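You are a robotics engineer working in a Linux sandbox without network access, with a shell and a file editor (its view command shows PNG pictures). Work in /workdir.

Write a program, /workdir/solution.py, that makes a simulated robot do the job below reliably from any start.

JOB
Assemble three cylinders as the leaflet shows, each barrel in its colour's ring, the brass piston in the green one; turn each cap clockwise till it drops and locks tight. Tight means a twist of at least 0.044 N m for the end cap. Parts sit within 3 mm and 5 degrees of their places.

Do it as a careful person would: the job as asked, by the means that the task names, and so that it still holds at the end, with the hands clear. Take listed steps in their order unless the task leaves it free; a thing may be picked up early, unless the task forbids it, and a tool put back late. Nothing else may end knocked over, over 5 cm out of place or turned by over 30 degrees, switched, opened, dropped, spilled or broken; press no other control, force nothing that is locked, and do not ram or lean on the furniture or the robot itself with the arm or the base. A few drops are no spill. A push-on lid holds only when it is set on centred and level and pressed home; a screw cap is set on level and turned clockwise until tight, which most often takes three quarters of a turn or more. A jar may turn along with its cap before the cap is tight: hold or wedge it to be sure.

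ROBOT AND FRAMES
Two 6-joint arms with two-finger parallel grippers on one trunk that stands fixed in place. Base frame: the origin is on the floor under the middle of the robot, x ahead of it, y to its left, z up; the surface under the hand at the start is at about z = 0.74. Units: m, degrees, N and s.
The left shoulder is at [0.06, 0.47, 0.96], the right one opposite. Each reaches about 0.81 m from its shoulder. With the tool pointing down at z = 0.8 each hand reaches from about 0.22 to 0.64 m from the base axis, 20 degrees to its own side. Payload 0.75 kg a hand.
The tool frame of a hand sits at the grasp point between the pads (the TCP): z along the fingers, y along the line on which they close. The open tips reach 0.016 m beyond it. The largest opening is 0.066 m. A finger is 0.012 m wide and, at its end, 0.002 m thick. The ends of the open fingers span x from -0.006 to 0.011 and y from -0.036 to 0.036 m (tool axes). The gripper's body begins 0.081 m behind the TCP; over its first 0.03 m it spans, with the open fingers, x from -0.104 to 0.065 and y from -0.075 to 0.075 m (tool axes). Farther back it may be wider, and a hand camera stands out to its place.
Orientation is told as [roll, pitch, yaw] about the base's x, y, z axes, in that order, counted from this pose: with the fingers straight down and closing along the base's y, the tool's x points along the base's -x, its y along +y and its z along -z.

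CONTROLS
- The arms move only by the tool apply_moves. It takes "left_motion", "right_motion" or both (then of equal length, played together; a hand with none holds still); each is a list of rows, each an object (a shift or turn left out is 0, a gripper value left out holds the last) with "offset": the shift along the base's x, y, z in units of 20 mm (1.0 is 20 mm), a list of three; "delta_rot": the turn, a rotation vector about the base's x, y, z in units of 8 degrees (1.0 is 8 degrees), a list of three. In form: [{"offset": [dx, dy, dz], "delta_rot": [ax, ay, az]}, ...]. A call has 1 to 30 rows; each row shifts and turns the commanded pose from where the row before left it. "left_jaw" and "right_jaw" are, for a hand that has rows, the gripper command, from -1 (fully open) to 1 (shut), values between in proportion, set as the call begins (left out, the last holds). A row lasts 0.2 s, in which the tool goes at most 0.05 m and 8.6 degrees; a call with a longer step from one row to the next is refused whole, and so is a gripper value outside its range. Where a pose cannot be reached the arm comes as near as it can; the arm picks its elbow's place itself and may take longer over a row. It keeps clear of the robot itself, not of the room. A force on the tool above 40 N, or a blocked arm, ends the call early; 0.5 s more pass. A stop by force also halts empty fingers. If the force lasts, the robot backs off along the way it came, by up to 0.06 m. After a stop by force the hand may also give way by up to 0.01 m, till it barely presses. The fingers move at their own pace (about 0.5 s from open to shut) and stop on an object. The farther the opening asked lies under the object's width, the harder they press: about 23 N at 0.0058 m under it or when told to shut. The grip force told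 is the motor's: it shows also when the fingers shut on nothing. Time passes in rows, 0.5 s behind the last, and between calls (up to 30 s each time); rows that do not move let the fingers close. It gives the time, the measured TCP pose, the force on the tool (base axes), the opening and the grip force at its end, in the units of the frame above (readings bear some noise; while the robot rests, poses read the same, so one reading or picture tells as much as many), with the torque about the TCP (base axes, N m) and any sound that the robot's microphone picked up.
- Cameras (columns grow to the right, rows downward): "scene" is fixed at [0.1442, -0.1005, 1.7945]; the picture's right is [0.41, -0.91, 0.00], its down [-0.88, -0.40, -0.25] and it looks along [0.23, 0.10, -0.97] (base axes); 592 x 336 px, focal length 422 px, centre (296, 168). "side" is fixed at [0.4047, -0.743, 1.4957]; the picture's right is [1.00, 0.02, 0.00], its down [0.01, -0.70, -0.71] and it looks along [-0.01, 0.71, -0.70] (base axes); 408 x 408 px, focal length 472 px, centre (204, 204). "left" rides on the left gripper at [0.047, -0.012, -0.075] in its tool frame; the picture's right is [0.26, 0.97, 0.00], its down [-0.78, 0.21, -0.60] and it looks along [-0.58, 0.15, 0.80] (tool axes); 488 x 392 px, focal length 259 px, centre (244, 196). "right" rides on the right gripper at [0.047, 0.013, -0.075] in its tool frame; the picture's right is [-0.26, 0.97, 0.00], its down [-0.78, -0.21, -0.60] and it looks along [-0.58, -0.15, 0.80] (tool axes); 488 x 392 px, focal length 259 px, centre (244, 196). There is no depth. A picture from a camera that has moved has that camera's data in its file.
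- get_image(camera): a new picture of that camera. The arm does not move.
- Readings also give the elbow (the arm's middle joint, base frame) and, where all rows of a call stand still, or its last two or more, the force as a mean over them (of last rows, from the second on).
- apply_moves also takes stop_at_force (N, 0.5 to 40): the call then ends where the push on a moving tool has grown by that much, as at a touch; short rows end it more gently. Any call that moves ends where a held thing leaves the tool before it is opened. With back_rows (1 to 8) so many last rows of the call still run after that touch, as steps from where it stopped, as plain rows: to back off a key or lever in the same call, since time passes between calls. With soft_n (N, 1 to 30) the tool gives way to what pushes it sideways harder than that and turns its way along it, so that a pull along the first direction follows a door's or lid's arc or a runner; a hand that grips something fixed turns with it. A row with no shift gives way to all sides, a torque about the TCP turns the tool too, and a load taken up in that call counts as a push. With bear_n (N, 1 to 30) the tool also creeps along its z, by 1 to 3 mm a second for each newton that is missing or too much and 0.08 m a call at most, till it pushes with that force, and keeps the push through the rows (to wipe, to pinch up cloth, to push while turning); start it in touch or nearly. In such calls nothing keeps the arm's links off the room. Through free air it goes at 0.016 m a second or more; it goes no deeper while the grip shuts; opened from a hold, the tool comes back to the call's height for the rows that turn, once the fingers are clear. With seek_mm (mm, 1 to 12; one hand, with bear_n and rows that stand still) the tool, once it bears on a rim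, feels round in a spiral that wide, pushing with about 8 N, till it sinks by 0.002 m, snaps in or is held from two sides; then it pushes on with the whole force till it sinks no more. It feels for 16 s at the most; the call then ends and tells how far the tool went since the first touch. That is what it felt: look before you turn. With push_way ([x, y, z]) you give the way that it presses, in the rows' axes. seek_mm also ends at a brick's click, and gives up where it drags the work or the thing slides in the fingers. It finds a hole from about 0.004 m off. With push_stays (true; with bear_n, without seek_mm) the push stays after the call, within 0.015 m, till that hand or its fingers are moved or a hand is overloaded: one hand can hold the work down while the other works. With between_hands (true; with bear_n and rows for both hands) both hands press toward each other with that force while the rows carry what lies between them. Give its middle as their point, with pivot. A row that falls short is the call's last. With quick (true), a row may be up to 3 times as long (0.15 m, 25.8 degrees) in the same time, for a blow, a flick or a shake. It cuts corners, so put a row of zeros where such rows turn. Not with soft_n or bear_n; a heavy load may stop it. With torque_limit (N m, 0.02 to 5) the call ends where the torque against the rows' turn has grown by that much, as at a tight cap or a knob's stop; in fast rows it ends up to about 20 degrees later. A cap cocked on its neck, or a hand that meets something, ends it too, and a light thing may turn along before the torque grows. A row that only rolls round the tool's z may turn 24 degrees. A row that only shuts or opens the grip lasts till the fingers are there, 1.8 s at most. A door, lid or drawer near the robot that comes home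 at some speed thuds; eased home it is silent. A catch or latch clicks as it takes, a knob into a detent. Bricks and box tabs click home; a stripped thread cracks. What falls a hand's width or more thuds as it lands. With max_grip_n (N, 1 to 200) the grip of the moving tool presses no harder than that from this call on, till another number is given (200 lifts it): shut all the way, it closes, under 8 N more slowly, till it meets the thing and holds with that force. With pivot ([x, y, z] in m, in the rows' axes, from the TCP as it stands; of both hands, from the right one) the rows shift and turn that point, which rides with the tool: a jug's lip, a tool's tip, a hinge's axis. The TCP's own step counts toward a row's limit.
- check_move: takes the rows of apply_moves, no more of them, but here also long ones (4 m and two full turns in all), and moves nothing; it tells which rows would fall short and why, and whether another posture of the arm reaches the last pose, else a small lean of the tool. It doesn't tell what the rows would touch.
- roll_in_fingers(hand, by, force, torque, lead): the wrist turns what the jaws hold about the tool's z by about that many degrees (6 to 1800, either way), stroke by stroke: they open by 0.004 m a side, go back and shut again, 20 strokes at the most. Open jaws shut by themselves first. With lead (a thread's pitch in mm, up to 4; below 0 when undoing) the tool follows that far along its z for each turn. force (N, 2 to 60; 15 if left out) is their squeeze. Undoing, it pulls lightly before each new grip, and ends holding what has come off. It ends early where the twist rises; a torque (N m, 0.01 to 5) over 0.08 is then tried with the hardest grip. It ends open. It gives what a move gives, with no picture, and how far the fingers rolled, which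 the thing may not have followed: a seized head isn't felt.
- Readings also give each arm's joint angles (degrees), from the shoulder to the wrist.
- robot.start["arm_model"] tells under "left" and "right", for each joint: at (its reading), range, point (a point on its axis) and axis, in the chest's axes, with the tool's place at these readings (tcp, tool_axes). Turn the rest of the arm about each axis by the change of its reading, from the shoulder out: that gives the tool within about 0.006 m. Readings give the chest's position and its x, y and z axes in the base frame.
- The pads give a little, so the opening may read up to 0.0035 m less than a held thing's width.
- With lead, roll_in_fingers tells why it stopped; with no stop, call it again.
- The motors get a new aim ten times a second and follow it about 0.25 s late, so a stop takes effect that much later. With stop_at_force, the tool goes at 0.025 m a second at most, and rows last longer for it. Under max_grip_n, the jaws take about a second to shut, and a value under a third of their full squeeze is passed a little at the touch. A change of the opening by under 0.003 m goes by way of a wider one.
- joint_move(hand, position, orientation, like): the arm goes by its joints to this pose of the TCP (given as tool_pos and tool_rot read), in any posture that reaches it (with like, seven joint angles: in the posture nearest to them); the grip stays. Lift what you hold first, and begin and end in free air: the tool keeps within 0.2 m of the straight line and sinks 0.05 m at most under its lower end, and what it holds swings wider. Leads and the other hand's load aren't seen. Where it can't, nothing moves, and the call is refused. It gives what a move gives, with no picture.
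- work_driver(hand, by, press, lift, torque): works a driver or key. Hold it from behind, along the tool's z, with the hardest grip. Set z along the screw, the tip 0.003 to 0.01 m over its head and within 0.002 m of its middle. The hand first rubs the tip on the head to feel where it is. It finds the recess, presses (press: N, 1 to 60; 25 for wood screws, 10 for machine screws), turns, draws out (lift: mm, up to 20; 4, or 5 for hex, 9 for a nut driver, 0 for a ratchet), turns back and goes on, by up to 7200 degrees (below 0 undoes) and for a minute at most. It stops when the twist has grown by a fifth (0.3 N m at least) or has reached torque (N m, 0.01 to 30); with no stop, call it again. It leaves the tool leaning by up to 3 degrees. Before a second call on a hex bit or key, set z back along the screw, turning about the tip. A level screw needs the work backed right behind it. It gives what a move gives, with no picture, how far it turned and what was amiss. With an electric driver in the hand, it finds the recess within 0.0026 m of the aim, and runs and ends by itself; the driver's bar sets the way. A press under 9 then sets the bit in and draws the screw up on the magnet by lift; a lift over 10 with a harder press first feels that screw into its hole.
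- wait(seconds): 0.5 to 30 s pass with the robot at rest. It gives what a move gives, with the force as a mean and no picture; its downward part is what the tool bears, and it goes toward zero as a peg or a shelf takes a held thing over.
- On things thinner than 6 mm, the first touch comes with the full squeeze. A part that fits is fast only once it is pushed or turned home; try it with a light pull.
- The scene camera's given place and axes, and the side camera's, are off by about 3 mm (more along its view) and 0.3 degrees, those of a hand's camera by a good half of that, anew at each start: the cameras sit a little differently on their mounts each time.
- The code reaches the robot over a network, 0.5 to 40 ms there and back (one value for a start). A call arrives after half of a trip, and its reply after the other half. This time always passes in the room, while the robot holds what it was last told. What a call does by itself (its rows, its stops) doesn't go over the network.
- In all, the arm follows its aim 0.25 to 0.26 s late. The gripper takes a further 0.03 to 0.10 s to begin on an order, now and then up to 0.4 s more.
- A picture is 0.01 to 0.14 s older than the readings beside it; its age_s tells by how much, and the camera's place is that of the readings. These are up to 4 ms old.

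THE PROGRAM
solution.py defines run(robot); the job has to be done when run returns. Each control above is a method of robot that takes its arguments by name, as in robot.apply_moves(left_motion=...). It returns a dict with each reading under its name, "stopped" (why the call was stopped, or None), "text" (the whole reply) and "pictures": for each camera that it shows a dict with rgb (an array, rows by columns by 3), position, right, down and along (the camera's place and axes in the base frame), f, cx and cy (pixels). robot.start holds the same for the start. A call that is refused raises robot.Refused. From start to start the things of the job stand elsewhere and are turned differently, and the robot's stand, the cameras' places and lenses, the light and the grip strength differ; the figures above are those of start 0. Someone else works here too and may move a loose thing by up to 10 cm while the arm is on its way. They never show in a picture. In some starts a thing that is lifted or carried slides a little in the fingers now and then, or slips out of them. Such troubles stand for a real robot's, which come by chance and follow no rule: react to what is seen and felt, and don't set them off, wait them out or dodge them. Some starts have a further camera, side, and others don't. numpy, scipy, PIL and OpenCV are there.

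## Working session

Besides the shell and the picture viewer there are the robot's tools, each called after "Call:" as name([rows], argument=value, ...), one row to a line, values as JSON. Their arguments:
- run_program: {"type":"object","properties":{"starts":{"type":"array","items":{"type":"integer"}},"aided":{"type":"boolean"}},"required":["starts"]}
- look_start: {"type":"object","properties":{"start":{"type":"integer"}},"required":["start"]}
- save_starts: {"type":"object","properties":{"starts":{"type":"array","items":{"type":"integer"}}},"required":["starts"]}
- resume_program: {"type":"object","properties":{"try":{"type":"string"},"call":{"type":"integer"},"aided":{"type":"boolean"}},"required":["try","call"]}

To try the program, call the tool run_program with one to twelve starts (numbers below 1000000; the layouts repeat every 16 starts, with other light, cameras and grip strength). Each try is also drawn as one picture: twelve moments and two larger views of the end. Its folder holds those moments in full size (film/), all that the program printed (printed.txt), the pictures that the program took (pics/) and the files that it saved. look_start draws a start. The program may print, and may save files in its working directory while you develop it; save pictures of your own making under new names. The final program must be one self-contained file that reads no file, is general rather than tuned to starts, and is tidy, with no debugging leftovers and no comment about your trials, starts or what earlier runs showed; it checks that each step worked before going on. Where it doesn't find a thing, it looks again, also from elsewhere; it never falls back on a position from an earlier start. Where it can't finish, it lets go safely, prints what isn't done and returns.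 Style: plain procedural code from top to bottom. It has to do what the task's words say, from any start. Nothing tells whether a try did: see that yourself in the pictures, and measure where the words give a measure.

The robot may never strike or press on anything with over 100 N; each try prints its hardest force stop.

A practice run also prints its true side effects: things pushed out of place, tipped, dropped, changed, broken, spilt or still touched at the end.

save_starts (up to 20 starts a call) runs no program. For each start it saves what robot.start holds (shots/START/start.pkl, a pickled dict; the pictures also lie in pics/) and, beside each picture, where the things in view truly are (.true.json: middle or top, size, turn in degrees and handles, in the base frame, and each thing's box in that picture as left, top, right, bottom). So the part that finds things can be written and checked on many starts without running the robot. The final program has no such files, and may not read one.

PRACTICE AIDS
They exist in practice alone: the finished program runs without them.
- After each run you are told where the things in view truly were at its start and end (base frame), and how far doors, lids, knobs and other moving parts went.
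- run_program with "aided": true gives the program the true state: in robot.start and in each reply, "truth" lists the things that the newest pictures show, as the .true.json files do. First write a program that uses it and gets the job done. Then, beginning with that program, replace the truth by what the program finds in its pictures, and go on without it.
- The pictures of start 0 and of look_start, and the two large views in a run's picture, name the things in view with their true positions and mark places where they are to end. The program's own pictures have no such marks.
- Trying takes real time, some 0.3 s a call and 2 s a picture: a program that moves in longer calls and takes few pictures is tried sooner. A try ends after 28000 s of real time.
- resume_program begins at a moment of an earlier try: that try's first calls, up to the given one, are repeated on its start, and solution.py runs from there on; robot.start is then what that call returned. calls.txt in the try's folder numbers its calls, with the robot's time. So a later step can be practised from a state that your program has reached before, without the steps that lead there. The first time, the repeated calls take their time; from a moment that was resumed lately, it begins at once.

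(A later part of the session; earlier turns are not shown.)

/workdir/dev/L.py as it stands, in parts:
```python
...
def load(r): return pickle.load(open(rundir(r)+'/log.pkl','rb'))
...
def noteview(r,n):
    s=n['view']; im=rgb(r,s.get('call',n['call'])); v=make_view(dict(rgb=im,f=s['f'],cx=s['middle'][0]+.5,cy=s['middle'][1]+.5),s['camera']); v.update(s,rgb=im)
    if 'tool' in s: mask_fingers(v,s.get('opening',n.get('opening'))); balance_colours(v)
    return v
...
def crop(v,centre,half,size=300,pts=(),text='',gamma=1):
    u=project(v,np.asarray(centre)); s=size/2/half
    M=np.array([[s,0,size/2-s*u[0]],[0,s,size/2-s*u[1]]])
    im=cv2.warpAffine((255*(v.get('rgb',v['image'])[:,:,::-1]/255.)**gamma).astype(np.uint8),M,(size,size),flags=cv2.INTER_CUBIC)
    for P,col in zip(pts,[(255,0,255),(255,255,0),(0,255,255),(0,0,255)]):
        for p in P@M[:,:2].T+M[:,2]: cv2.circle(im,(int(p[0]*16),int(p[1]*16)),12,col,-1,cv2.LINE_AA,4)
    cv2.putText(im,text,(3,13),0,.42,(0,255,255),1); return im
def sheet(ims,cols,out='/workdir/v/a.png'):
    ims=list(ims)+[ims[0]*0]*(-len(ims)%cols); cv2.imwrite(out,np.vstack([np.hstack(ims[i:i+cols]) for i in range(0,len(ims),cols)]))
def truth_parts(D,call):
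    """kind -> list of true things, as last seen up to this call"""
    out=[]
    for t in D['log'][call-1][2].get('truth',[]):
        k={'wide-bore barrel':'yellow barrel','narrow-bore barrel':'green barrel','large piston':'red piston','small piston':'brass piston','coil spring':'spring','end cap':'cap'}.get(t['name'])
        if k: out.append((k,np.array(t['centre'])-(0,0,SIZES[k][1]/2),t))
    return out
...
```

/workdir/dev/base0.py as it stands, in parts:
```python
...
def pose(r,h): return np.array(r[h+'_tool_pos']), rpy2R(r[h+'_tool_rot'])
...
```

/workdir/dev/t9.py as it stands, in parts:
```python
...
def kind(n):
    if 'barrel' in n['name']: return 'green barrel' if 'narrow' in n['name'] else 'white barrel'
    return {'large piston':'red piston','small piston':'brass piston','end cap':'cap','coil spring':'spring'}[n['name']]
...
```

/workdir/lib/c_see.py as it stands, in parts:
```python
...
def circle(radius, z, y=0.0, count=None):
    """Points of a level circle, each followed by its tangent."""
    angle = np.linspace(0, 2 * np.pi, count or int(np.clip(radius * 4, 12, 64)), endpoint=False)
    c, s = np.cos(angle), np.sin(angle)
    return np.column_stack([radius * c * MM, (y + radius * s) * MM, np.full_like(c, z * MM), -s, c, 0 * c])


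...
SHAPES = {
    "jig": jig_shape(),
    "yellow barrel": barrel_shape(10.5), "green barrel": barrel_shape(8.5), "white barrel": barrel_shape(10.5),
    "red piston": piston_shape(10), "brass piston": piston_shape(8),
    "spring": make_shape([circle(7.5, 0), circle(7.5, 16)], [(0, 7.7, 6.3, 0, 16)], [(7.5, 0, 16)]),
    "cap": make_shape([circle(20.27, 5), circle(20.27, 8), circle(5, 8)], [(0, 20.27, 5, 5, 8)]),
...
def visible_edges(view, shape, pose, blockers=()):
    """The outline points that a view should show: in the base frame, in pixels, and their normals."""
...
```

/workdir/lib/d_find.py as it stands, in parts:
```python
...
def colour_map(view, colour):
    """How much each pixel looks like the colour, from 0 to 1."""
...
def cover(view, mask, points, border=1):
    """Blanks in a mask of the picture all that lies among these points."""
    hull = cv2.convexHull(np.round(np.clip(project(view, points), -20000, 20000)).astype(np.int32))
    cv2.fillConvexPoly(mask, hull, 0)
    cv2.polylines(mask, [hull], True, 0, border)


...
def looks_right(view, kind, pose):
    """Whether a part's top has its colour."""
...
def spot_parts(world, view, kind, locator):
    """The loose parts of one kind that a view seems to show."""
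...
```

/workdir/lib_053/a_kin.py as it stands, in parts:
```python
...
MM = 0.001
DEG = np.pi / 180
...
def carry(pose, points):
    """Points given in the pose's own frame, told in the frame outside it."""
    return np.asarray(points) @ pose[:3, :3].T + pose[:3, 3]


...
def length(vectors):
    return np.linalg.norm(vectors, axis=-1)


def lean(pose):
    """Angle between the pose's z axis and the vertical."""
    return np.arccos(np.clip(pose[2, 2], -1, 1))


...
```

```bash
cd /workdir && cat lib/h_finish.py; cat dev/L.py; cat dev/t84.py; cat build.py
```

```text
# ---------------------------------------------------------------- checking the fit, and locking the caps

# A part is home when its rim is less than this far above its place; a cap is tight at this twist, in N m.
FLUSH, TIGHT = 1.9 * MM, 0.06
# The fingertips' height over the jig's plate for a nudge, in millimetres.
NUDGE_HEIGHTS = {"barrel": 18, "piston": 30, "spring": 28, "cap": 26.5}
PRESS = 20.0
# The openings at which both fingertips stand on a cap, and on a spring.
PRESS_OPENING, SLIDE_OPENING = 25 * MM, 11.5 * MM
# A spring has play in a wide bore; farther than this from its middle, it is slid there.
CENTRED = 1.5 * MM
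STROKE = np.arange(0, 91, 10) * DEG


def plan_stroke(world, top):
    """The arm, tilt and first yaw that suit best for turning a cap clockwise."""
    boxes = obstacles(world, but=top)
    costs = np.array([[[strain(arm, tip_pose(top, yaw, tilt), PRESS_OPENING, boxes) + 3 * abs(tilt)
                        for yaw in YAWS] for tilt in TILTS] for arm in world["arms"]])
    costs = np.max([np.roll(costs, k, 2) for k in range(len(STROKE))], 0)
    dbg(" stroke", cheapest(world, costs)[0]["hand"], np.degrees(cheapest(world, costs)[1:]), costs.min())  #D
    return cheapest(world, costs)


def stroke(arm, poses, push):
    """Turns the hand through these poses; gives the twist about the vertical on the way to each."""
    twists = []
    for pose in poses[1:]:
        drive(arm, np.linspace(arm["aim"], joints_for(arm, pose), 4)[1:], rest=0, push=push)
        twists.append(arm["reply"][arm["hand"] + "_torque"][2])
    return np.array(twists)


def turn_cap(world, cap):
    """Turns a cap clockwise under the fingertips, whose push also holds its barrel; gives the last stroke's twist."""
    top = carry(cap["pose"], (0, 0, SIZES["cap"][1]))
    arm, tilt, yaw = plan_stroke(world, top)
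    above = [raised(tip_pose(top, yaw - turn, tilt), 0.02) for turn in STROKE]
    travel(world, arm, above[0], PRESS_OPENING)
    idle = stroke(arm, above, 0)
    for _ in range(2):
        drive(arm, [joints_for(arm, pose) for pose in above[::-1]])
        view = look(world, arm)
        pose = locate(view, "cap", cap["pose"], 3 * MM, (2, 2, 2, 0.5, 0.5, 0.01))[0]
        note("lock", view=slim(view), fits=[("cap", pose)])  #D
        poses = [tip_pose(carry(pose, (0, 0, SIZES["cap"][1])), yaw - turn, tilt) for turn in STROKE]
        glide(arm, raised(poses[0], 5 * MM), pace=5 * MM)
        settle(arm, raised(poses[0], 5 * MM))
        glide(arm, poses[0], pace=2 * MM)
        drive(arm, [arm["aim"]] * 5, push=np.linspace(2, PRESS, 5))
        twist = stroke(arm, poses, PRESS) - idle
        dbg("  twist", twist, step_between(poses[-1], true_pose(arm))[:3] / MM, arm["push"], tru(pose, "cap"), tru(pose, cap["ring"] + " barrel"))  #D
        drive(arm, [arm["aim"]] * 4, rest=0, push=np.linspace(PRESS, 0, 4))
        glide(arm, raised(poses[-1], 0.02), pace=4 * MM)
    return min(np.median(twist), np.median(twist[-4:]))


def outer_fit(view, part, axis):
    """How a barrel or a cap sits, and the level way in which it would have to slide."""
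    kind, seat = part["kind"], raised(axis, SEATS[sort_of(part["kind"])] * MM)
    pose, score = max((locate(view, kind, raised(seat, height * MM), reach * MM, (2, 2, 2, 5, 5, 0.01))
                       for height, reach in ((0, 5), (4, 5), (4, 18))), key=lambda fit: fit[1])
    shift, turn = step_between(seat, pose).reshape(2, 3)
    dbg("  " + sort_of(kind), score, np.r_[shift / MM, turn / DEG], tru(pose, kind), tru(pose, part["ring"] + " barrel"))  #D
    note("outer", view=slim(view), fits=[(kind, pose)])  #D
    if score < 0.45 or not looks_right(view, kind, pose):
        return "missing", None
    if shift[2] + 0.7 * SIZES[kind][0] * length(turn) < FLUSH and length(shift) < 4 * MM:
        return "home", None
    return "caught" if length(turn) > 2 * DEG else "perched", np.cross(turn, (0, 0, 0.02)) - shift * (1, 1, 0)


def spring_offset(view, axis, play):
    """The level shift from a bore's middle at which the dark ring of its spring shows."""
    shifts = level_shifts(play, 0.2 * MM)
    shifts = shifts[length(shifts) <= play]
    coils = carry(axis, np.vstack([circle(6.9, z, count=48)[:, :3] for z in (16, 19, 22)]))
    redness = np.log(sample(view["image"], project(view, coils + shifts[:, None])) + 8) @ (2, 0, -1)
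    return shifts[redness.mean(1).argmin()]


def inner_fit(world, view, part, axis):
    """The same for a piston or a spring: it must show inside the bore, and must not cover the bore's rim.

    A spring shows as a ring that is darker and bluer than the bore was with the piston alone.
    """
    def around(image, radius):
        return sample(image, project(view, carry(axis, circle(radius, 23, count=60)[:, :3])))

    bore = SHAPES[part["ring"] + " barrel"]["tubes"][1, 2] / MM
    rim = around(view["image"], bore + 1)
    bare = np.median(rim, 0)
    covered = (length(rim - bare) > 0.3 * length(bare)) & (around(view["clear"], bore + 1) > 0.99)
    colours = np.array([around(view["image"], radius) for radius in np.arange(4.5, bore, 0.5)])
    part["shade"] = np.percentile((6 * colours[..., :2].max(2) - 5 * colours[..., 2]).min(0), 15) / (bare.max() + 1)
    if part["kind"] == "spring":
        there = part["shade"] < 0.58 * fitted_part(world, part["ring"], "piston")["shade"]
    else:
        there = around(colour_map(view, part["kind"].split()[0]), 2.6).mean() > 0.3
    dbg("  inner", part["kind"], there, part["shade"], covered.mean(), tru(axis, part["kind"]))  #D
    note("inner", view=slim(view), fits=[(part["ring"] + " barrel", axis)])  #D
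    if covered.mean() > 0.06:
        return "caught", -axis[:3, :3] @ circle(3, 0, count=60)[covered, :3].mean(0)
    if there and part["kind"] == "spring":
        offset = spring_offset(view, axis, (bore - 7.4) * MM)
        dbg("NOTE o%.1f" % (length(offset) / MM))  #D
        if length(offset) > CENTRED and part["slides"] < 4:
            return "off centre", -offset
    return "home" if there else "missing", None


def inspect(world, part):
    """Looks how a fitted part sits; also notes how its barrel is turned."""
    sort = sort_of(part["kind"])
    place = carry(ring_pose(world["jig"], part["ring"]), (0, 0, 23 * MM))
    view = look_at(world, world["arms"], place, 0.03, best_tilt=0 if sort == "cap" else -27 * DEG)
    if view is None:
        raise RuntimeError(f"the {part['ring']} ring is out of sight")
    axis = axis_seen(world, view, part["ring"])[0]
    state, way = outer_fit(view, part, axis) if sort in ("barrel", "cap") else inner_fit(world, view, part, axis)
    if sort != "cap":
        fitted_part(world, part["ring"], "barrel")["pose"][:3, :3] = rot_z(bearing(turned_to_gap(view, axis)[:, 0]))
        dbg("  gap error", phase_error(fitted_part(world, part["ring"], "barrel")["pose"], part["ring"] + " barrel", 110))  #D
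    return state, way


def nudge(world, part, way):
    """Slides a part that has not dropped the given way, by closing the fingers gently round its barrel's axis."""
    place = ring_pose(world["jig"], part["ring"])[:3, 3]
    shift = min(0.7 * MM, 5 * MM - length(way)) * rot_z(bearing(way))[:, 0]
    shift[2] = (NUDGE_HEIGHTS[sort_of(part["kind"])] - GRIPS["cap"][0]) * MM
    costs = grip_costs(world, "cap", frame(place + shift * (0, 0, 1))) + 20 * np.cos(YAWS - bearing(way)) ** 2
    arm, tilt, yaw = cheapest(world, costs)
    travel(world, arm, raised(grip_pose("cap", frame(place + shift), yaw, tilt), 0.02), 58 * MM)
    place = axis_seen(world, look(world, arm), part["ring"])[0][:3, 3]
    goal = grip_pose("cap", frame(place + shift), yaw, tilt)
    glide(arm, goal, pace=3 * MM)
    if settle(arm, goal, across=0.6 * MM, upward=0.8 * MM) or settle(arm, goal, across=1.2 * MM, upward=1.2 * MM):
        set_jaws(arm, 0, LIGHT_GRIP, rows=8)
    dbg("NOTE n%d" % (arm["opening"] / MM))  #D
    let_go(arm)


def slide_spring(world, part, way):
    """Slides a spring this way, to the middle of its bore, under the corners of both pads.

    They stand a little behind the spring's middle, so that it does not tip.
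    """
    height, ahead = (0, 0, SEATS["spring"] * MM + SIZES["spring"][1]), way / length(way)
    aside = -way - 1.2 * MM * ahead
    top = carry(ring_pose(world["jig"], part["ring"]), height) + aside
    boxes = obstacles(world, but=top)
    costs = np.array([[[strain(arm, tip_pose(top, yaw, tilt, PAD_CORNERS), FULL_OPENING, boxes)
                        + 3 * abs(tilt - BEST_TILTS["spring"]) + 20 * (abs(tilt) < 15 * DEG)
                        for yaw in YAWS] for tilt in TILTS] for arm in world["arms"]])
    arm, tilt, yaw = cheapest(world, costs + 20 * np.sin(YAWS - bearing(way)) ** 2)
    travel(world, arm, raised(tip_pose(top, yaw, tilt, PAD_CORNERS), 0.015), FULL_OPENING)
    top = carry(axis_seen(world, look(world, arm), part["ring"])[0], height) + aside
    dbg(" slide", arm["hand"], tilt / DEG, yaw / DEG, way / MM, tru(part["pose"], "spring"))  #D
    goal = tip_pose(top, yaw, tilt, PAD_CORNERS)
    tips = carry(invert(goal), top)
    glide(arm, raised(goal, 6 * MM), pace=3 * MM, **jaw_order(arm, SLIDE_OPENING))
    settle(arm, raised(goal, 6 * MM), across=0.6 * MM, point=tips)
    lower(arm, tips, top, 2.5 * MM)
    for _ in range(8):
        miss = (top + way + 0.7 * MM * ahead - carry(true_pose(arm), tips)) * (1, 1, 0)
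        dbg("   drag", miss @ rot_z(bearing(way)) / MM, arm["push"], arm["opening"] / MM, tru(part["pose"], "spring"), tru(part["pose"], part["ring"] + " barrel"))  #D
        if miss @ ahead < 0.4 * MM:
            break
        turns = joint_step(arm, np.r_[0.5 * miss, 0, 0, 0], tips, np.array([0, 1, 0, 1, 1, 1]))
        turns[1] = max(turns[1], 0.001 * DEG)  # The shoulder keeps bearing down.
        trim(arm, turns)
    glide(arm, raised(true_pose(arm), 0.02), pace=4 * MM)
    dbg("   after", tru(part["pose"], "spring"), tru(part["pose"], part["ring"] + " barrel"))  #D


def finish_part(world, part):
    """Looks at a fitted part, and helps it on if it has not dropped; a cap that has is turned until it is tight."""
    state, way = inspect(world, part)
    is_cap, twist = part["kind"] == "cap", part.pop("twist", 0.0)
    if state == "missing":
        lose(world, part)
    elif state == "off centre":
        part["slides"] += 1
        slide_spring(world, part, way)
    elif is_cap and state != "home" and part["nudges"] >= (3 if state == "caught" else 1):
        # Its lugs rest on the barrel's ledges, so it is set on anew, a little farther clockwise.
        pose = mouth_pose(world, "cap", part["ring"]) @ frame((0, 0, -MM), rot_z(37 * DEG))
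        dbg("NOTE again")  #D
        fit_part(world, {"kind": "cap", "pose": pose, "lugs known": True}, part["ring"])
    elif state != "home":
        part["nudges"] += 1
        nudge(world, part, way)
    elif is_cap and twist < TIGHT:
        part["twist"] = turn_cap(world, part)
    else:
        part["done"] = True
        if is_cap: dbg(" LOCKED", part["ring"], tru(part["pose"], "cap"), tru(part["pose"], part["ring"] + " barrel"))  #D
import glob,pickle,sys,os
exec(''.join(open(f).read() for f in sorted(glob.glob('/workdir/lib/*.py'))))
np.set_printoptions(precision=2,suppress=True,linewidth=220)
U=np.repeat([MM,DEG],3)
def dbg(*a): print(*[f"{x:.2f}" if isinstance(x,(float,np.floating)) else x for x in a])
def note(*a,**k): pass
def slim(v): return None
def rundir(r): return r if os.path.isdir(r) else glob.glob(f'/workdir/runs/{r}')[0]
def load(r): return pickle.load(open(rundir(r)+'/log.pkl','rb'))
_PF={}
def picfile(r,call):
    if r not in _PF:
        F=sorted((f for f in glob.glob(rundir(r)+'/pics/*.png') if '/000_' not in f),key=lambda f:int(os.path.basename(f).split('_')[0]))
        _PF[r]=dict(zip([i+1 for i,l in enumerate(load(r)['log']) if l[0]=='get_image'][::-1],F[::-1]))
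    return _PF[r][call]
def rgb(r,call): return cv2.imread(picfile(r,call))[:,:,::-1].copy()
def mask_fingers(view,opening):
    for side, corners in itertools.product((-1, 1), (FINGER_CORNERS, KNUCKLE_CORNERS)):
        pixels = project(view, carry(view['tool'], on_finger(corners, side, opening) * MM))
        hull = cv2.convexHull(np.round(pixels).astype(np.int32))
        cv2.fillConvexPoly(view["clear"], hull, 0); cv2.polylines(view["clear"], [hull], True, 0, 7)
def noteview(r,n):
    s=n['view']; im=rgb(r,s.get('call',n['call'])); v=make_view(dict(rgb=im,f=s['f'],cx=s['middle'][0]+.5,cy=s['middle'][1]+.5),s['camera']); v.update(s,rgb=im)
    if 'tool' in s: mask_fingers(v,s.get('opening',n.get('opening'))); balance_colours(v)
    return v
def trace(D,h):
    out=[];P=None
    for i,(n,k,r) in enumerate(D['log']):
        if isinstance(r,str): continue
        if n=='joint_move' and k['hand']==h: P=frame(k['position'],Rotation.from_euler('xyz',k['orientation'],degrees=True).as_matrix()@rot_y(np.pi)); path=[inverse(h,P)]
        elif n=='apply_moves' and h+'_motion' in k and P is not None:
            path=[]
            for w in k[h+'_motion']:
                P=nudged(P,np.r_[np.round(np.array(w.get('offset',[0,0,0]))*.02,4),np.round(np.array(w.get('delta_rot',[0,0,0]))*8,2)*DEG]); path.append(inverse(h,P))
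        else: continue
        a={'hand':h}; take_readings(a,r); out.append(dict(i=i+1,path=np.array(path),c=path[-1],q=a['q'],r=r,k=k,tau=jacobian(a['q']).T@np.r_[r[h+'_force'],r[h+'_torque']]))
    return out
def crop(v,centre,half,size=300,pts=(),text='',gamma=1):
    u=project(v,np.asarray(centre)); s=size/2/half
    M=np.array([[s,0,size/2-s*u[0]],[0,s,size/2-s*u[1]]])
    im=cv2.warpAffine((255*(v.get('rgb',v['image'])[:,:,::-1]/255.)**gamma).astype(np.uint8),M,(size,size),flags=cv2.INTER_CUBIC)
    for P,col in zip(pts,[(255,0,255),(255,255,0),(0,255,255),(0,0,255)]):
        for p in P@M[:,:2].T+M[:,2]: cv2.circle(im,(int(p[0]*16),int(p[1]*16)),12,col,-1,cv2.LINE_AA,4)
    cv2.putText(im,text,(3,13),0,.42,(0,255,255),1); return im
def sheet(ims,cols,out='/workdir/v/a.png'):
    ims=list(ims)+[ims[0]*0]*(-len(ims)%cols); cv2.imwrite(out,np.vstack([np.hstack(ims[i:i+cols]) for i in range(0,len(ims),cols)]))
def truth_parts(D,call):
    """kind -> list of true things, as last seen up to this call"""
    out=[]
    for t in D['log'][call-1][2].get('truth',[]):
        k={'wide-bore barrel':'yellow barrel','narrow-bore barrel':'green barrel','large piston':'red piston','small piston':'brass piston','coil spring':'spring','end cap':'cap'}.get(t['name'])
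        if k: out.append((k,np.array(t['centre'])-(0,0,SIZES[k][1]/2),t))
    return out
def all_truth(D,name):
    return [t for l in D['log'] if not isinstance(l[2],str) for t in l[2].get('truth',[]) if t['name']==name]
def tru(*a): return ''
from L import *
import L
ims=[]
for r in ['053_start306','055_start324','055_start325']:
    D=load(r); m=[n for n in D['notes'] if n['tag']=='mat'][0]; a=[];b=[]
    for n in D['notes']:
        if n['tag']=='examine' and n['fits'][0][0]=='brass piston' and n['call']>245 and len(a)<16 and r!='053_start306':
            v=noteview(r,n); p=n['fits'][0][1]; a.append(crop(v,carry(p,(0,0,.008)),45,130,[visible_edges(v,SHAPES['brass piston'],p)[1][::4]],str(n['call'])))
        if n['tag']=='search':
            T=[t for k,q,t in truth_parts(D,n['view']['call']) if k=='brass piston' and t['tilt']>60]
            if T and len(b)<10:
                v=noteview(r,n); b.append(crop(v,T[0]['centre'],25,130,text=str(n['call']))); v2=dict(v,rgb=np.dstack([colour_map(v,c) for c in ('brass','cap','mat')])*255); b.append(crop(v2,T[0]['centre'],25,130))
    ims+=a[:10]+[0*b[0]]*(-len(a[:10])%10)+b+[0*b[0]]*(-len(b)%10)
sheet(ims,10)
import sys,glob,re
# build.py [exp/file.py | dev | final] [out]
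mode=sys.argv[1]; out=sys.argv[2] if len(sys.argv)>2 else 'solution.py'
src=''.join(open(f).read() for f in sorted(glob.glob('/workdir/lib/*.py')))
if mode=='final': src=''.join(l for l in src.splitlines(True) if not l.rstrip().endswith('#D'))
else:
    if mode!='dev': src+='\n\n'+open(mode).read()
    src+=open('/workdir/dev/devwrap.py').read()
compile(src,out,'exec'); open(out,'w').write(src)
```

```bash
cd /workdir/dev && cat t79.py; cat s; cat devwrap.py; ls ../runs | tail -30; nproc
```

```text
from L import *
import L,time
L.dbg=lambda *a:None
FALLEN = {"red piston": 109 * DEG, "brass piston": 103 * DEG, "spring": 90 * DEG}
def resting(kind, place, yaw, cant):
    axes = rot_z(yaw) @ rot_y(cant)
    return frame(place - 8 * MM * axes[:, 2] * (1, 1, 0) - (0, 0, (SHAPES[kind]["edges"][:, :3] @ axes[2]).min()), axes)
def locate_fallen(view, kind, place, reach):
    yaws = YAWS[:18:3] if kind == "spring" else YAWS[::2]
    return max((locate(view, kind, resting(kind, place, yaw, FALLEN[kind]), reach, (4, 4, 0.05, 0.5, 0.5, 15)) for yaw in yaws), key=lambda fit: fit[1])
ims=[]
for d in sorted(sum([glob.glob('/workdir/runs/%s*'%a) for a in sys.argv[1:]],[])):
    r=d.split('/')[-1]; D=load(r)
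    for n in D['notes']:
        if n['tag'] not in ('far','near') or n['kind'] not in FALLEN: continue
        v=noteview(r,n); k=n['kind']; t=n['true']; P=np.r_[t['centre'][:2],TABLE]
        w=dict(n['world'],fitted=[],loose=[])
        S=[p for p in spot_parts(w,v,k) if length(p['pose'][:2,3]-P[:2])<.02]
        up,s=locate(v,k,frame(P),10*MM,(4,4,.05,.5,.5,.1)); t0=time.time(); ly,s2=locate_fallen(v,k,P,10*MM)
        print(r[-3:],n['tag'],k,int(t['tilt']),'spot',[(round(p['score'],2),round(float(p['resp']),2)) for p in S],'up %.2f %d lying %.2f %d  %.1fs'%(s,looks_right(v,k,up),s2,looks_right(v,k,ly),time.time()-t0))
        if 30<t['tilt']<150: ims.append(crop(v,carry(ly,(0,0,.008)),40 if n['tag']=='near' else 25,170,[project(v,carry(ly,COIL[::3])) if k=='spring' else visible_edges(v,SHAPES[k],ly)[1][::3]],'%.2f %.2f'%(s,s2)))
sheet(ims,8)
#!/bin/bash
cd /workdir/dev; python3 sm.py $1 | sed -E 's/\| [0-9]+ [BPS][ygw] [lr] (u )?\+ (u )?//g; s/the [a-z ]* is not where it was/gone/g; s/the fingers have missed the [a-z ]*/missed/g; s/<DROP[^>]*> //g; s/<o[01]\.[0-9]> ?//g; s/_start/_/'


# ================================================================ development only
import pickle as _pk, time as _time, traceback as _tb
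np.set_printoptions(precision=2, suppress=True, linewidth=200)
_LOG = []
_NOTES = []
_TRUTH = {}
_OUT = []


def dbg(*a):
    _OUT.append(f"[{len(_LOG)}] " + " ".join(f"{x:.2f}" if isinstance(x, (float, np.floating)) else str(x) for x in a))


def note(tag, **k):
    _NOTES.append(dict(k, tag=tag, call=len(_LOG)))


def slim(view):
    return {k: view[k] for k in ("camera", "tool", "q", "f", "middle", "call", "opening") if k in view}


_NAMES = {"yellow barrel": "wide-bore barrel", "white barrel": "wide-bore barrel", "green barrel": "narrow-bore barrel", "red piston": "large piston",
          "brass piston": "small piston", "spring": "coil spring", "cap": "end cap"}


def _near(pose, kind):
    c = [t for t in _TRUTH["last"] or [] if t["name"] == _NAMES[kind]]
    return min(c, key=lambda t: length(np.array(t["centre"]) - pose[:3, 3])) if c else None


def tru(pose, kind):
    t = _near(pose, kind)
    return "" if t is None else "T<%s %d,%d,%d y%d t%d>" % (kind.split()[-1], *np.round(np.array(t["centre"]) * 1000), t["yaw"], t["tilt"])


def phase_error(pose, kind, offset):
    t = _near(pose, kind)
    return None if t is None else (bearing(pose[:, 0]) / DEG - t["yaw"] - offset + 60) % 120 - 60


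def show_parts(world):
    dbg("PARTS", " | ".join("%s %d,%d %.2f" % (p["kind"], *(p["pose"][:2, 3] * 1000), p["score"]) for p in sorted(world["loose"], key=lambda p: p["kind"])))


class _Proxy:
    def __init__(s, r):
        s._r = r; s.start = r.start; s.Refused = r.Refused
        s._old = []
        if "REPLAY" in globals():
            import glob, os
            d = "/workdir/runs/" + REPLAY[0]; D = _pk.load(open(d + "/log.pkl", "rb")); s.start = D["start"]; s._old = D["log"][:REPLAY[1]]
            F = sorted((f for f in glob.glob(d + "/pics/*.png") if "/000_" not in f), key=lambda f: int(os.path.basename(f).split("_")[0]))
            for l in D["log"][::-1]:
                if l[0] == "get_image" and not isinstance(l[2], str):
                    for p in l[2]["pictures"].values():
                        if "file" not in p: p["file"] = F.pop()
        _TRUTH["last"] = s.start.get("truth")

    def __getattr__(s, n):
        f = getattr(s._r, n)

        def g(**k):
            try:
                if len(_LOG) < len(s._old):
                    m, _, r = s._old[len(_LOG)]; assert m == n, ("replay differs", len(_LOG), m, n)
                    if isinstance(r, str): raise s.Refused(r)
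                    for p in r["pictures"].values(): p["rgb"] = cv2.imread(p["file"])[:, :, ::-1].copy()
                else: r = f(**k)
            except s._r.Refused as e:
                _LOG.append((n, k, str(e))); dbg("REFUSED", n, e); raise
            c = dict(r)
            c["pictures"] = {a: {x: y for x, y in p.items() if x != "rgb"} for a, p in (r.get("pictures") or {}).items()}
            _LOG.append((n, k, c))
            if r.get("truth"): _TRUTH["last"] = r["truth"]
            if r.get("stopped"): dbg("STOPPED", r["stopped"])
            if r.get("sound"): dbg("SOUND", r["sound"])
            return r
        return g


_run = run


def run(robot):
    t = _time.time()
    try:
        robot = _Proxy(robot); _run(robot)
    except Exception:
        dbg(_tb.format_exc()); print(_tb.format_exc()[-600:])
    finally:
        _pk.dump(dict(start=robot.start, log=_LOG, notes=_NOTES), open("log.pkl", "wb"))
        open("dbg.txt", "w").write("\n".join(_OUT) + "\n")
        print("calls", len(_LOG), "real", round(_time.time() - t), "cpu", round(_time.process_time()))
048_start314177
048_start314178
048_start314179
048_start314180
049_start200
049_start207
050_start207
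051_start203
051_start70007
052_start203
052_start70007
053_start120004
053_start300
053_start301
053_start304
053_start305
053_start306
053_start309
053_start313
053_start314174
053_start314175
053_start314179
053_start40004
054_start320
054_start321
054_start322
054_start323
055_start324
055_start325
055_start326
2
```

```bash
cd /workdir/dev && cat > t85.py <<'EOF'
from L import *
import L,time
L.dbg=lambda *a:None
def contrast(view, kind, pose):
    mask = np.ones(view["clear"].shape, np.uint8)
    for radius, bottom, top in SHAPES[kind]["walls"]:
        cover(view, mask, carry(pose, np.vstack([circle(radius, z)[:, :3] for z in (bottom, top)])))
    away = cv2.distanceTransform(mask, cv2.DIST_L2, 3) * length(pose[:3, 3] - view["camera"][:3, 3]) / view["f"]
    colour, clear = colour_map(view, kind.split()[0]), view["clear"]
    return [colour[zone].sum() / (clear[zone].sum() + 1) for zone in (away == 0, (away > 2 * MM) & (away < 7 * MM))]
for r in ['053_start306','055_start324','055_start325','055_start326']+['054_start32%d'%i for i in range(4)]:
    D=load(r); m=[n for n in D['notes'] if n['tag']=='mat'][0]
    for n in D['notes']:
        if n['tag']=='examine' and 'piston' in n['fits'][0][0] and lean(n['fits'][0][1])>8*DEG:
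            k,p=n['fits'][0]; v=noteview(r,n); T=[t for kk,q,t in truth_parts(D,n['view']['call']) if kk==k]
            d=min([(round(1000*length(carry(p,(0,0,.011))[:2]-t['centre'][:2])),int(t['tilt'])) for t in T] or [0])
            print(r[-3:],n['call'],'ex',k,'lean %d'%(lean(p)/DEG),d,np.array(contrast(v,k,p)),looks_right(v,k,p))
        if n['tag'] in('search','far','near'):
            v=noteview(r,n); w=dict(jig=m['jig'],leaflet=m['leaflet'],fitted=[],loose=[],stand=[])
            for k in ('brass piston','red piston'):
                T=[t for kk,q,t in truth_parts(D,n['view']['call']) if kk==k]
                if n.get('kind',k)!=k or (k=='red piston' and not any(t['tilt']>60 for t in T)): continue
                for P in spot_parts(w,v,k,locate_anyhow):
                    p=P['pose']
                    if P['score']<.3: continue
                    d=min([(round(1000*length(carry(p,(0,0,.011))[:2]-t['centre'][:2])),int(t['tilt'])) for t in T] or [0])
                    print(r[-3:],n['call'],n['tag'],k,'lean %d'%(lean(p)/DEG),d,'score %.2f'%P['score'],np.array(contrast(v,k,p)))
EOF
time python3 t85.py > t85.txt; wc -l t85.txt; grep -E '\((1?[0-9]), ' t85.txt; echo; grep -vE '\((1?[0-9]), ' t85.txt | awk '{print $NF, $0}' | sort | head -24
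```

```text
395 t85.txt
306 272 search brass piston lean 102 (4, 103) score 0.66 [0.51 0.  ]
306 284 search brass piston lean 103 (5, 103) score 0.55 [0.67 0.  ]
306 300 search brass piston lean 102 (5, 103) score 0.59 [0.5 0. ]
306 309 search brass piston lean 102 (8, 103) score 0.73 [0.62 0.  ]
306 311 search brass piston lean 103 (4, 103) score 0.58 [0.67 0.  ]
306 329 search brass piston lean 103 (6, 103) score 0.60 [0.48 0.  ]
306 338 search brass piston lean 102 (8, 103) score 0.72 [0.62 0.  ]
306 344 search brass piston lean 103 (4, 103) score 0.57 [0.71 0.  ]
306 360 search brass piston lean 103 (5, 103) score 0.58 [0.55 0.05]
306 376 search brass piston lean 103 (5, 103) score 0.58 [0.49 0.  ]
306 387 search brass piston lean 103 (4, 103) score 0.70 [0.68 0.  ]
306 420 search brass piston lean 102 (4, 103) score 0.66 [0.68 0.  ]
306 425 search brass piston lean 102 (5, 103) score 0.63 [0.47 0.  ]
306 432 search brass piston lean 103 (5, 103) score 0.57 [0.67 0.  ]
306 472 search brass piston lean 102 (5, 103) score 0.47 [0.63 0.  ]
306 476 search brass piston lean 103 (13, 103) score 0.87 [0.46 0.04]
306 476 search brass piston lean 102 (10, 103) score 0.67 [0.46 0.  ]
306 476 search brass piston lean 103 (5, 103) score 0.74 [0.65 0.  ]
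306 490 search brass piston lean 102 (4, 103) score 0.62 [0.68 0.  ]
306 517 search brass piston lean 102 (5, 103) score 0.68 [0.5 0. ]
306 530 search brass piston lean 103 (5, 103) score 0.58 [0.69 0.  ]
324 246 search red piston lean 108 (3, 109) score 0.80 [0.87 0.  ]
324 251 search brass piston lean 0 (1, 103) score 0.41 [0.57 0.04]
324 274 search brass piston lean 103 (2, 103) score 0.48 [0.64 0.  ]
324 337 search brass piston lean 0 (3, 103) score 0.50 [0.7 0. ]
324 341 ex brass piston lean 102 (3, 103) [0.71 0.  ] True
324 344 ex brass piston lean 103 (1, 103) [0.85 0.  ] True
324 346 ex brass piston lean 103 (1, 103) [0.84 0.  ] True
324 354 ex brass piston lean 103 (2, 102) [0.84 0.  ] True
324 356 ex brass piston lean 103 (2, 102) [0.85 0.  ] True
325 268 search brass piston lean 103 (5, 103) score 0.40 [0.43 0.  ]
325 270 ex brass piston lean 102 (8, 103) [0.58 0.  ] True
325 272 search brass piston lean 0 (12, 103) score 0.39 [0.54 0.05]
325 283 search brass piston lean 102 (8, 103) score 0.62 [0.54 0.  ]
325 285 ex brass piston lean 102 (8, 103) [0.63 0.  ] True
325 287 ex brass piston lean 102 (6, 103) [0.78 0.  ] True
325 290 ex brass piston lean 102 (6, 103) [0.71 0.  ] True
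325 295 search brass piston lean 103 (9, 103) score 0.38 [0.46 0.  ]
325 297 search brass piston lean 0 (12, 103) score 0.39 [0.52 0.04]
325 316 search brass piston lean 102 (6, 103) score 0.41 [0.42 0.  ]
325 346 search brass piston lean 102 (8, 103) score 0.39 [0.55 0.  ]
325 348 ex brass piston lean 102 (8, 103) [0.58 0.  ] True
325 351 ex brass piston lean 102 (7, 103) [0.78 0.  ] True
325 353 ex brass piston lean 102 (7, 103) [0.81 0.  ] True
326 246 search brass piston lean 0 (7, 0) score 0.83 [0.82 0.  ]
320 57 far red piston lean 0 (7, 0) score 0.76 [0.9 0. ]
320 57 far red piston lean 108 (6, 109) score 0.72 [0.85 0.  ]
320 59 near red piston lean 108 (6, 109) score 0.65 [0.94 0.  ]
320 75 far brass piston lean 103 (5, 103) score 0.83 [0.67 0.  ]
320 77 near brass piston lean 102 (5, 103) score 0.51 [0.81 0.  ]
320 93 far red piston lean 0 (7, 0) score 0.81 [0.94 0.  ]
321 81 far red piston lean 0 (6, 0) score 0.67 [0.93 0.  ]
321 81 far red piston lean 0 (7, 109) score 0.52 [0.77 0.05]
321 83 near red piston lean 109 (8, 109) score 0.48 [0.93 0.  ]
322 84 far brass piston lean 102 (10, 103) score 0.47 [0.36 0.09]
322 86 near brass piston lean 102 (7, 103) score 0.44 [0.72 0.  ]
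323 57 far red piston lean 0 (6, 0) score 0.87 [0.87 0.  ]
323 57 far red piston lean 0 (5, 109) score 0.54 [0.76 0.07]
323 59 near red piston lean 0 (6, 0) score 0.73 [0.94 0.  ]
323 59 near red piston lean 109 (6, 109) score 0.60 [0.93 0.  ]
323 72 far brass piston lean 0 (7, 0) score 0.78 [0.8 0. ]
323 91 far red piston lean 0 (7, 109) score 0.39 [0.75 0.06]
323 91 far red piston lean 109 (6, 108) score 0.55 [0.87 0.01]
323 93 near red piston lean 108 (6, 109) score 0.54 [0.94 0.  ]
323 93 near red piston lean 109 (6, 108) score 0.60 [0.95 0.  ]

0.03] 306 399 search brass piston lean 0 (171, 103) score 0.54 [0.73 0.03]
0.03] 306 408 search brass piston lean 103 (219, 103) score 0.77 [0.54 0.03]
0.04] 324 330 search brass piston lean 0 (235, 103) score 0.60 [0.7  0.04]
0.04] 324 330 search brass piston lean 0 (235, 103) score 0.63 [0.7  0.04]
0.04] 324 330 search brass piston lean 0 (235, 103) score 0.63 [0.7  0.04]
0.05] 306 360 search brass piston lean 103 (216, 103) score 0.61 [0.83 0.05]
0.06] 306 444 search brass piston lean 0 (268, 103) score 0.59 [0.64 0.06]
0.06] 306 444 search brass piston lean 0 (272, 103) score 0.72 [0.6  0.06]
0.11] 326 499 search brass piston lean 103 (218, 0) score 0.68 [0.83 0.11]
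0.15] 306 311 search brass piston lean 102 (186, 103) score 0.56 [0.85 0.15]
0.15] 306 344 search brass piston lean 102 (185, 103) score 0.63 [0.85 0.15]
0.16] 306 356 search brass piston lean 0 (218, 103) score 0.42 [0.87 0.16]
0.19] 306 410 search brass piston lean 0 (185, 103) score 0.52 [0.78 0.19]
0.22] 325 332 search brass piston lean 103 (156, 103) score 0.49 [0.91 0.22]
0.24] 306 450 search brass piston lean 103 (261, 103) score 0.80 [0.82 0.24]
0.31] 324 262 search brass piston lean 102 (179, 103) score 0.45 [0.75 0.31]
0.33] 320 75 far brass piston lean 102 (174, 103) score 0.47 [0.64 0.33]
0.35] 306 309 search brass piston lean 103 (267, 103) score 0.43 [0.82 0.35]
0.36] 326 289 search brass piston lean 102 (251, 0) score 0.53 [0.55 0.36]
0.37] 306 540 search brass piston lean 102 (218, 103) score 0.32 [0.94 0.37]
0.37] 322 84 far brass piston lean 102 (158, 103) score 0.32 [0.57 0.37]
0.37] 326 503 search brass piston lean 102 (164, 0) score 0.41 [0.47 0.37]
0.38] 306 542 search brass piston lean 102 (291, 103) score 0.43 [0.76 0.38]
0.38] 324 251 search brass piston lean 102 (231, 103) score 0.34 [0.47 0.38]
real	2m41.592s
user	2m23.955s
sys	0m17.449s
```

```bash
cd /workdir/dev && cat > t86.py <<'EOF'
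from L import *
import L,time
L.dbg=lambda *a:None
ims=[]
for r,calls in [('053_start306',[399,408,360,444,311,476]),('055_start324',[330,251,337]),('055_start325',[270,272,285,287,290,297,348,351,353]),('055_start326',[499])]:
    D=load(r); m=[n for n in D['notes'] if n['tag']=='mat'][0]; k='brass piston'
    exec(open('t85.py').read().split('for r in')[0].split('L.dbg=lambda *a:None')[1])
    for n in D['notes']:
        if n['call'] not in calls or n['tag'] not in('search','examine'): continue
        v=noteview(r,n); w=dict(jig=m['jig'],leaflet=m['leaflet'],fitted=[],loose=[],stand=[])
        for p in ([P['pose'] for P in spot_parts(w,v,k,locate_anyhow) if P['score']>.3] if n['tag']=='search' else [n['fits'][0][1]]):
            c=contrast(v,k,p)
            if c[1]<.16: ims.append(crop(v,carry(p,(0,0,.008)),40,160,[visible_edges(v,SHAPES[k],p)[1][::5]],'%d %.2f %.2f'%(n['call'],*c)))
sheet(ims,8)
EOF
python3 t86.py; grep -n -A28 'DROP' ../runs/055_start325/dbg.txt | grep -v '  jig' | cut -c1-170 | sed -n 18,60p
```

```text
107-[246]   inner red piston True 1.36 0.00 T<piston 419,100,767 y-35 t0>
108-[246]   gap error -0.02
109-[246] STEP brass piston green
110-[246]  plan brass piston [355.59 -24.86 740.  ] left tilt -20.00 yaw 100.00 cost 0.01 True
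112-[248]   examine brass piston 0.64 [ 0.3 -0.  -0. ] lean 0.25 T<piston 349,-25,751 y125 t0>
113-[250]   examine brass piston 0.60 [ 0.35  0.02 -0.  ] lean 0.17 T<piston 349,-25,751 y125 t0>
114-[252]   at grip [-0.52 -0.07  0.81 -0.01 -0.41 -0.93]
--
118:[257] NOTE DROP [356 -26 799]
119-[258] TROUBLE dropped
121-[263]   inner brass piston False 0.71 0.00 T<piston 319,-23,746 y75 t103>
122-[263]   gap error 0.76
123-[263] TROUBLE the brass piston is not where it was
124-[266] STEP brass piston green
126-[270]   examine brass piston 0.37 [ 2.74 -0.34 -0.  ] lean 102.99 T<piston 319,-23,746 y75 t103>
128-[274]   examine brass piston 0.32 [ 1.09  0.9  -0.  ] lean 0.17 T<piston 319,-23,746 y75 t103>
130-[279]   examine brass piston 0.18 [-11.64   0.74  -0.  ] lean 102.99 T<piston 319,-23,746 y75 t103>
132-[281]   examine brass piston 0.25 [ 0.81 -6.37  0.  ] lean 102.98 T<piston 319,-23,746 y75 t103>
135-[285]   examine brass piston 0.40 [ 0.04 -2.04 -0.  ] lean 102.69 T<piston 319,-23,746 y75 t103>
136-[285]  plan brass piston [337.14 -24.73 748.73] right tilt 42.00 yaw 350.00 cost 3.67 False
138-[287]   examine brass piston 0.45 [-1.03  1.3   0.02] lean 102.93 T<piston 319,-23,746 y75 t103>
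139-[287]  plan brass piston [336.1  -23.44 748.75] left tilt 42.00 yaw 0.00 cost 3.71 False
141-[290]   examine brass piston 0.37 [-0.67  1.47 -0.  ] lean 102.88 T<piston 319,-23,746 y75 t103>
142-[290] TROUBLE the brass piston is not where it was
143-[293] STEP brass piston green
146-[302]   examine brass piston 0.10 [-7.25 -8.19 -0.  ] lean 102.96 T<piston 319,-23,746 y75 t103>
--
205:[424] NOTE DROP [470 170 801]
206-[425] TROUBLE dropped
208-[430]   inner red piston False 0.34 0.00 T<piston 419,100,767 y-35 t0>
209-[430]   gap error 0.43
210-[430] TROUBLE the red piston is not where it was
211-[433] STEP red piston white
215-[441]  plan red piston [473.15 207.21 740.  ] left tilt -27.00 yaw 40.00 cost 0.12 True
216-[443]   examine red piston 0.69 [ 0.35 -1.62  0.  ] lean 0.48 T<piston 467,203,751 y-116 t0>
217-[445]   examine red piston 0.66 [-0.38  0.65  0.  ] lean 0.09 T<piston 467,203,751 y-116 t0>
218-[448]   at grip [-0.78  0.4  -0.92 -0.14  0.23  0.4 ]
219-[449]   closed 6.60
220-[451]   slides [0.75 0.46 0.54 0.35]
221-[451]   held 0.75 [ 0.29  0.   -0.   -0.    1.69 -0.  ] lean 1.86 T<piston 465,205,776 y-117 t1>
222-[454]   slides [0.38 0.65 0.44 0.28]
223-[454]   held 0.65 [-1.23 -0.    2.66 -0.   -0.8  -0.  ] lean 11.35 T<piston 418,-62,810 y-92 t11>
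224-[454]   axis 0.87 [-0.52  1.58  0.81]
```

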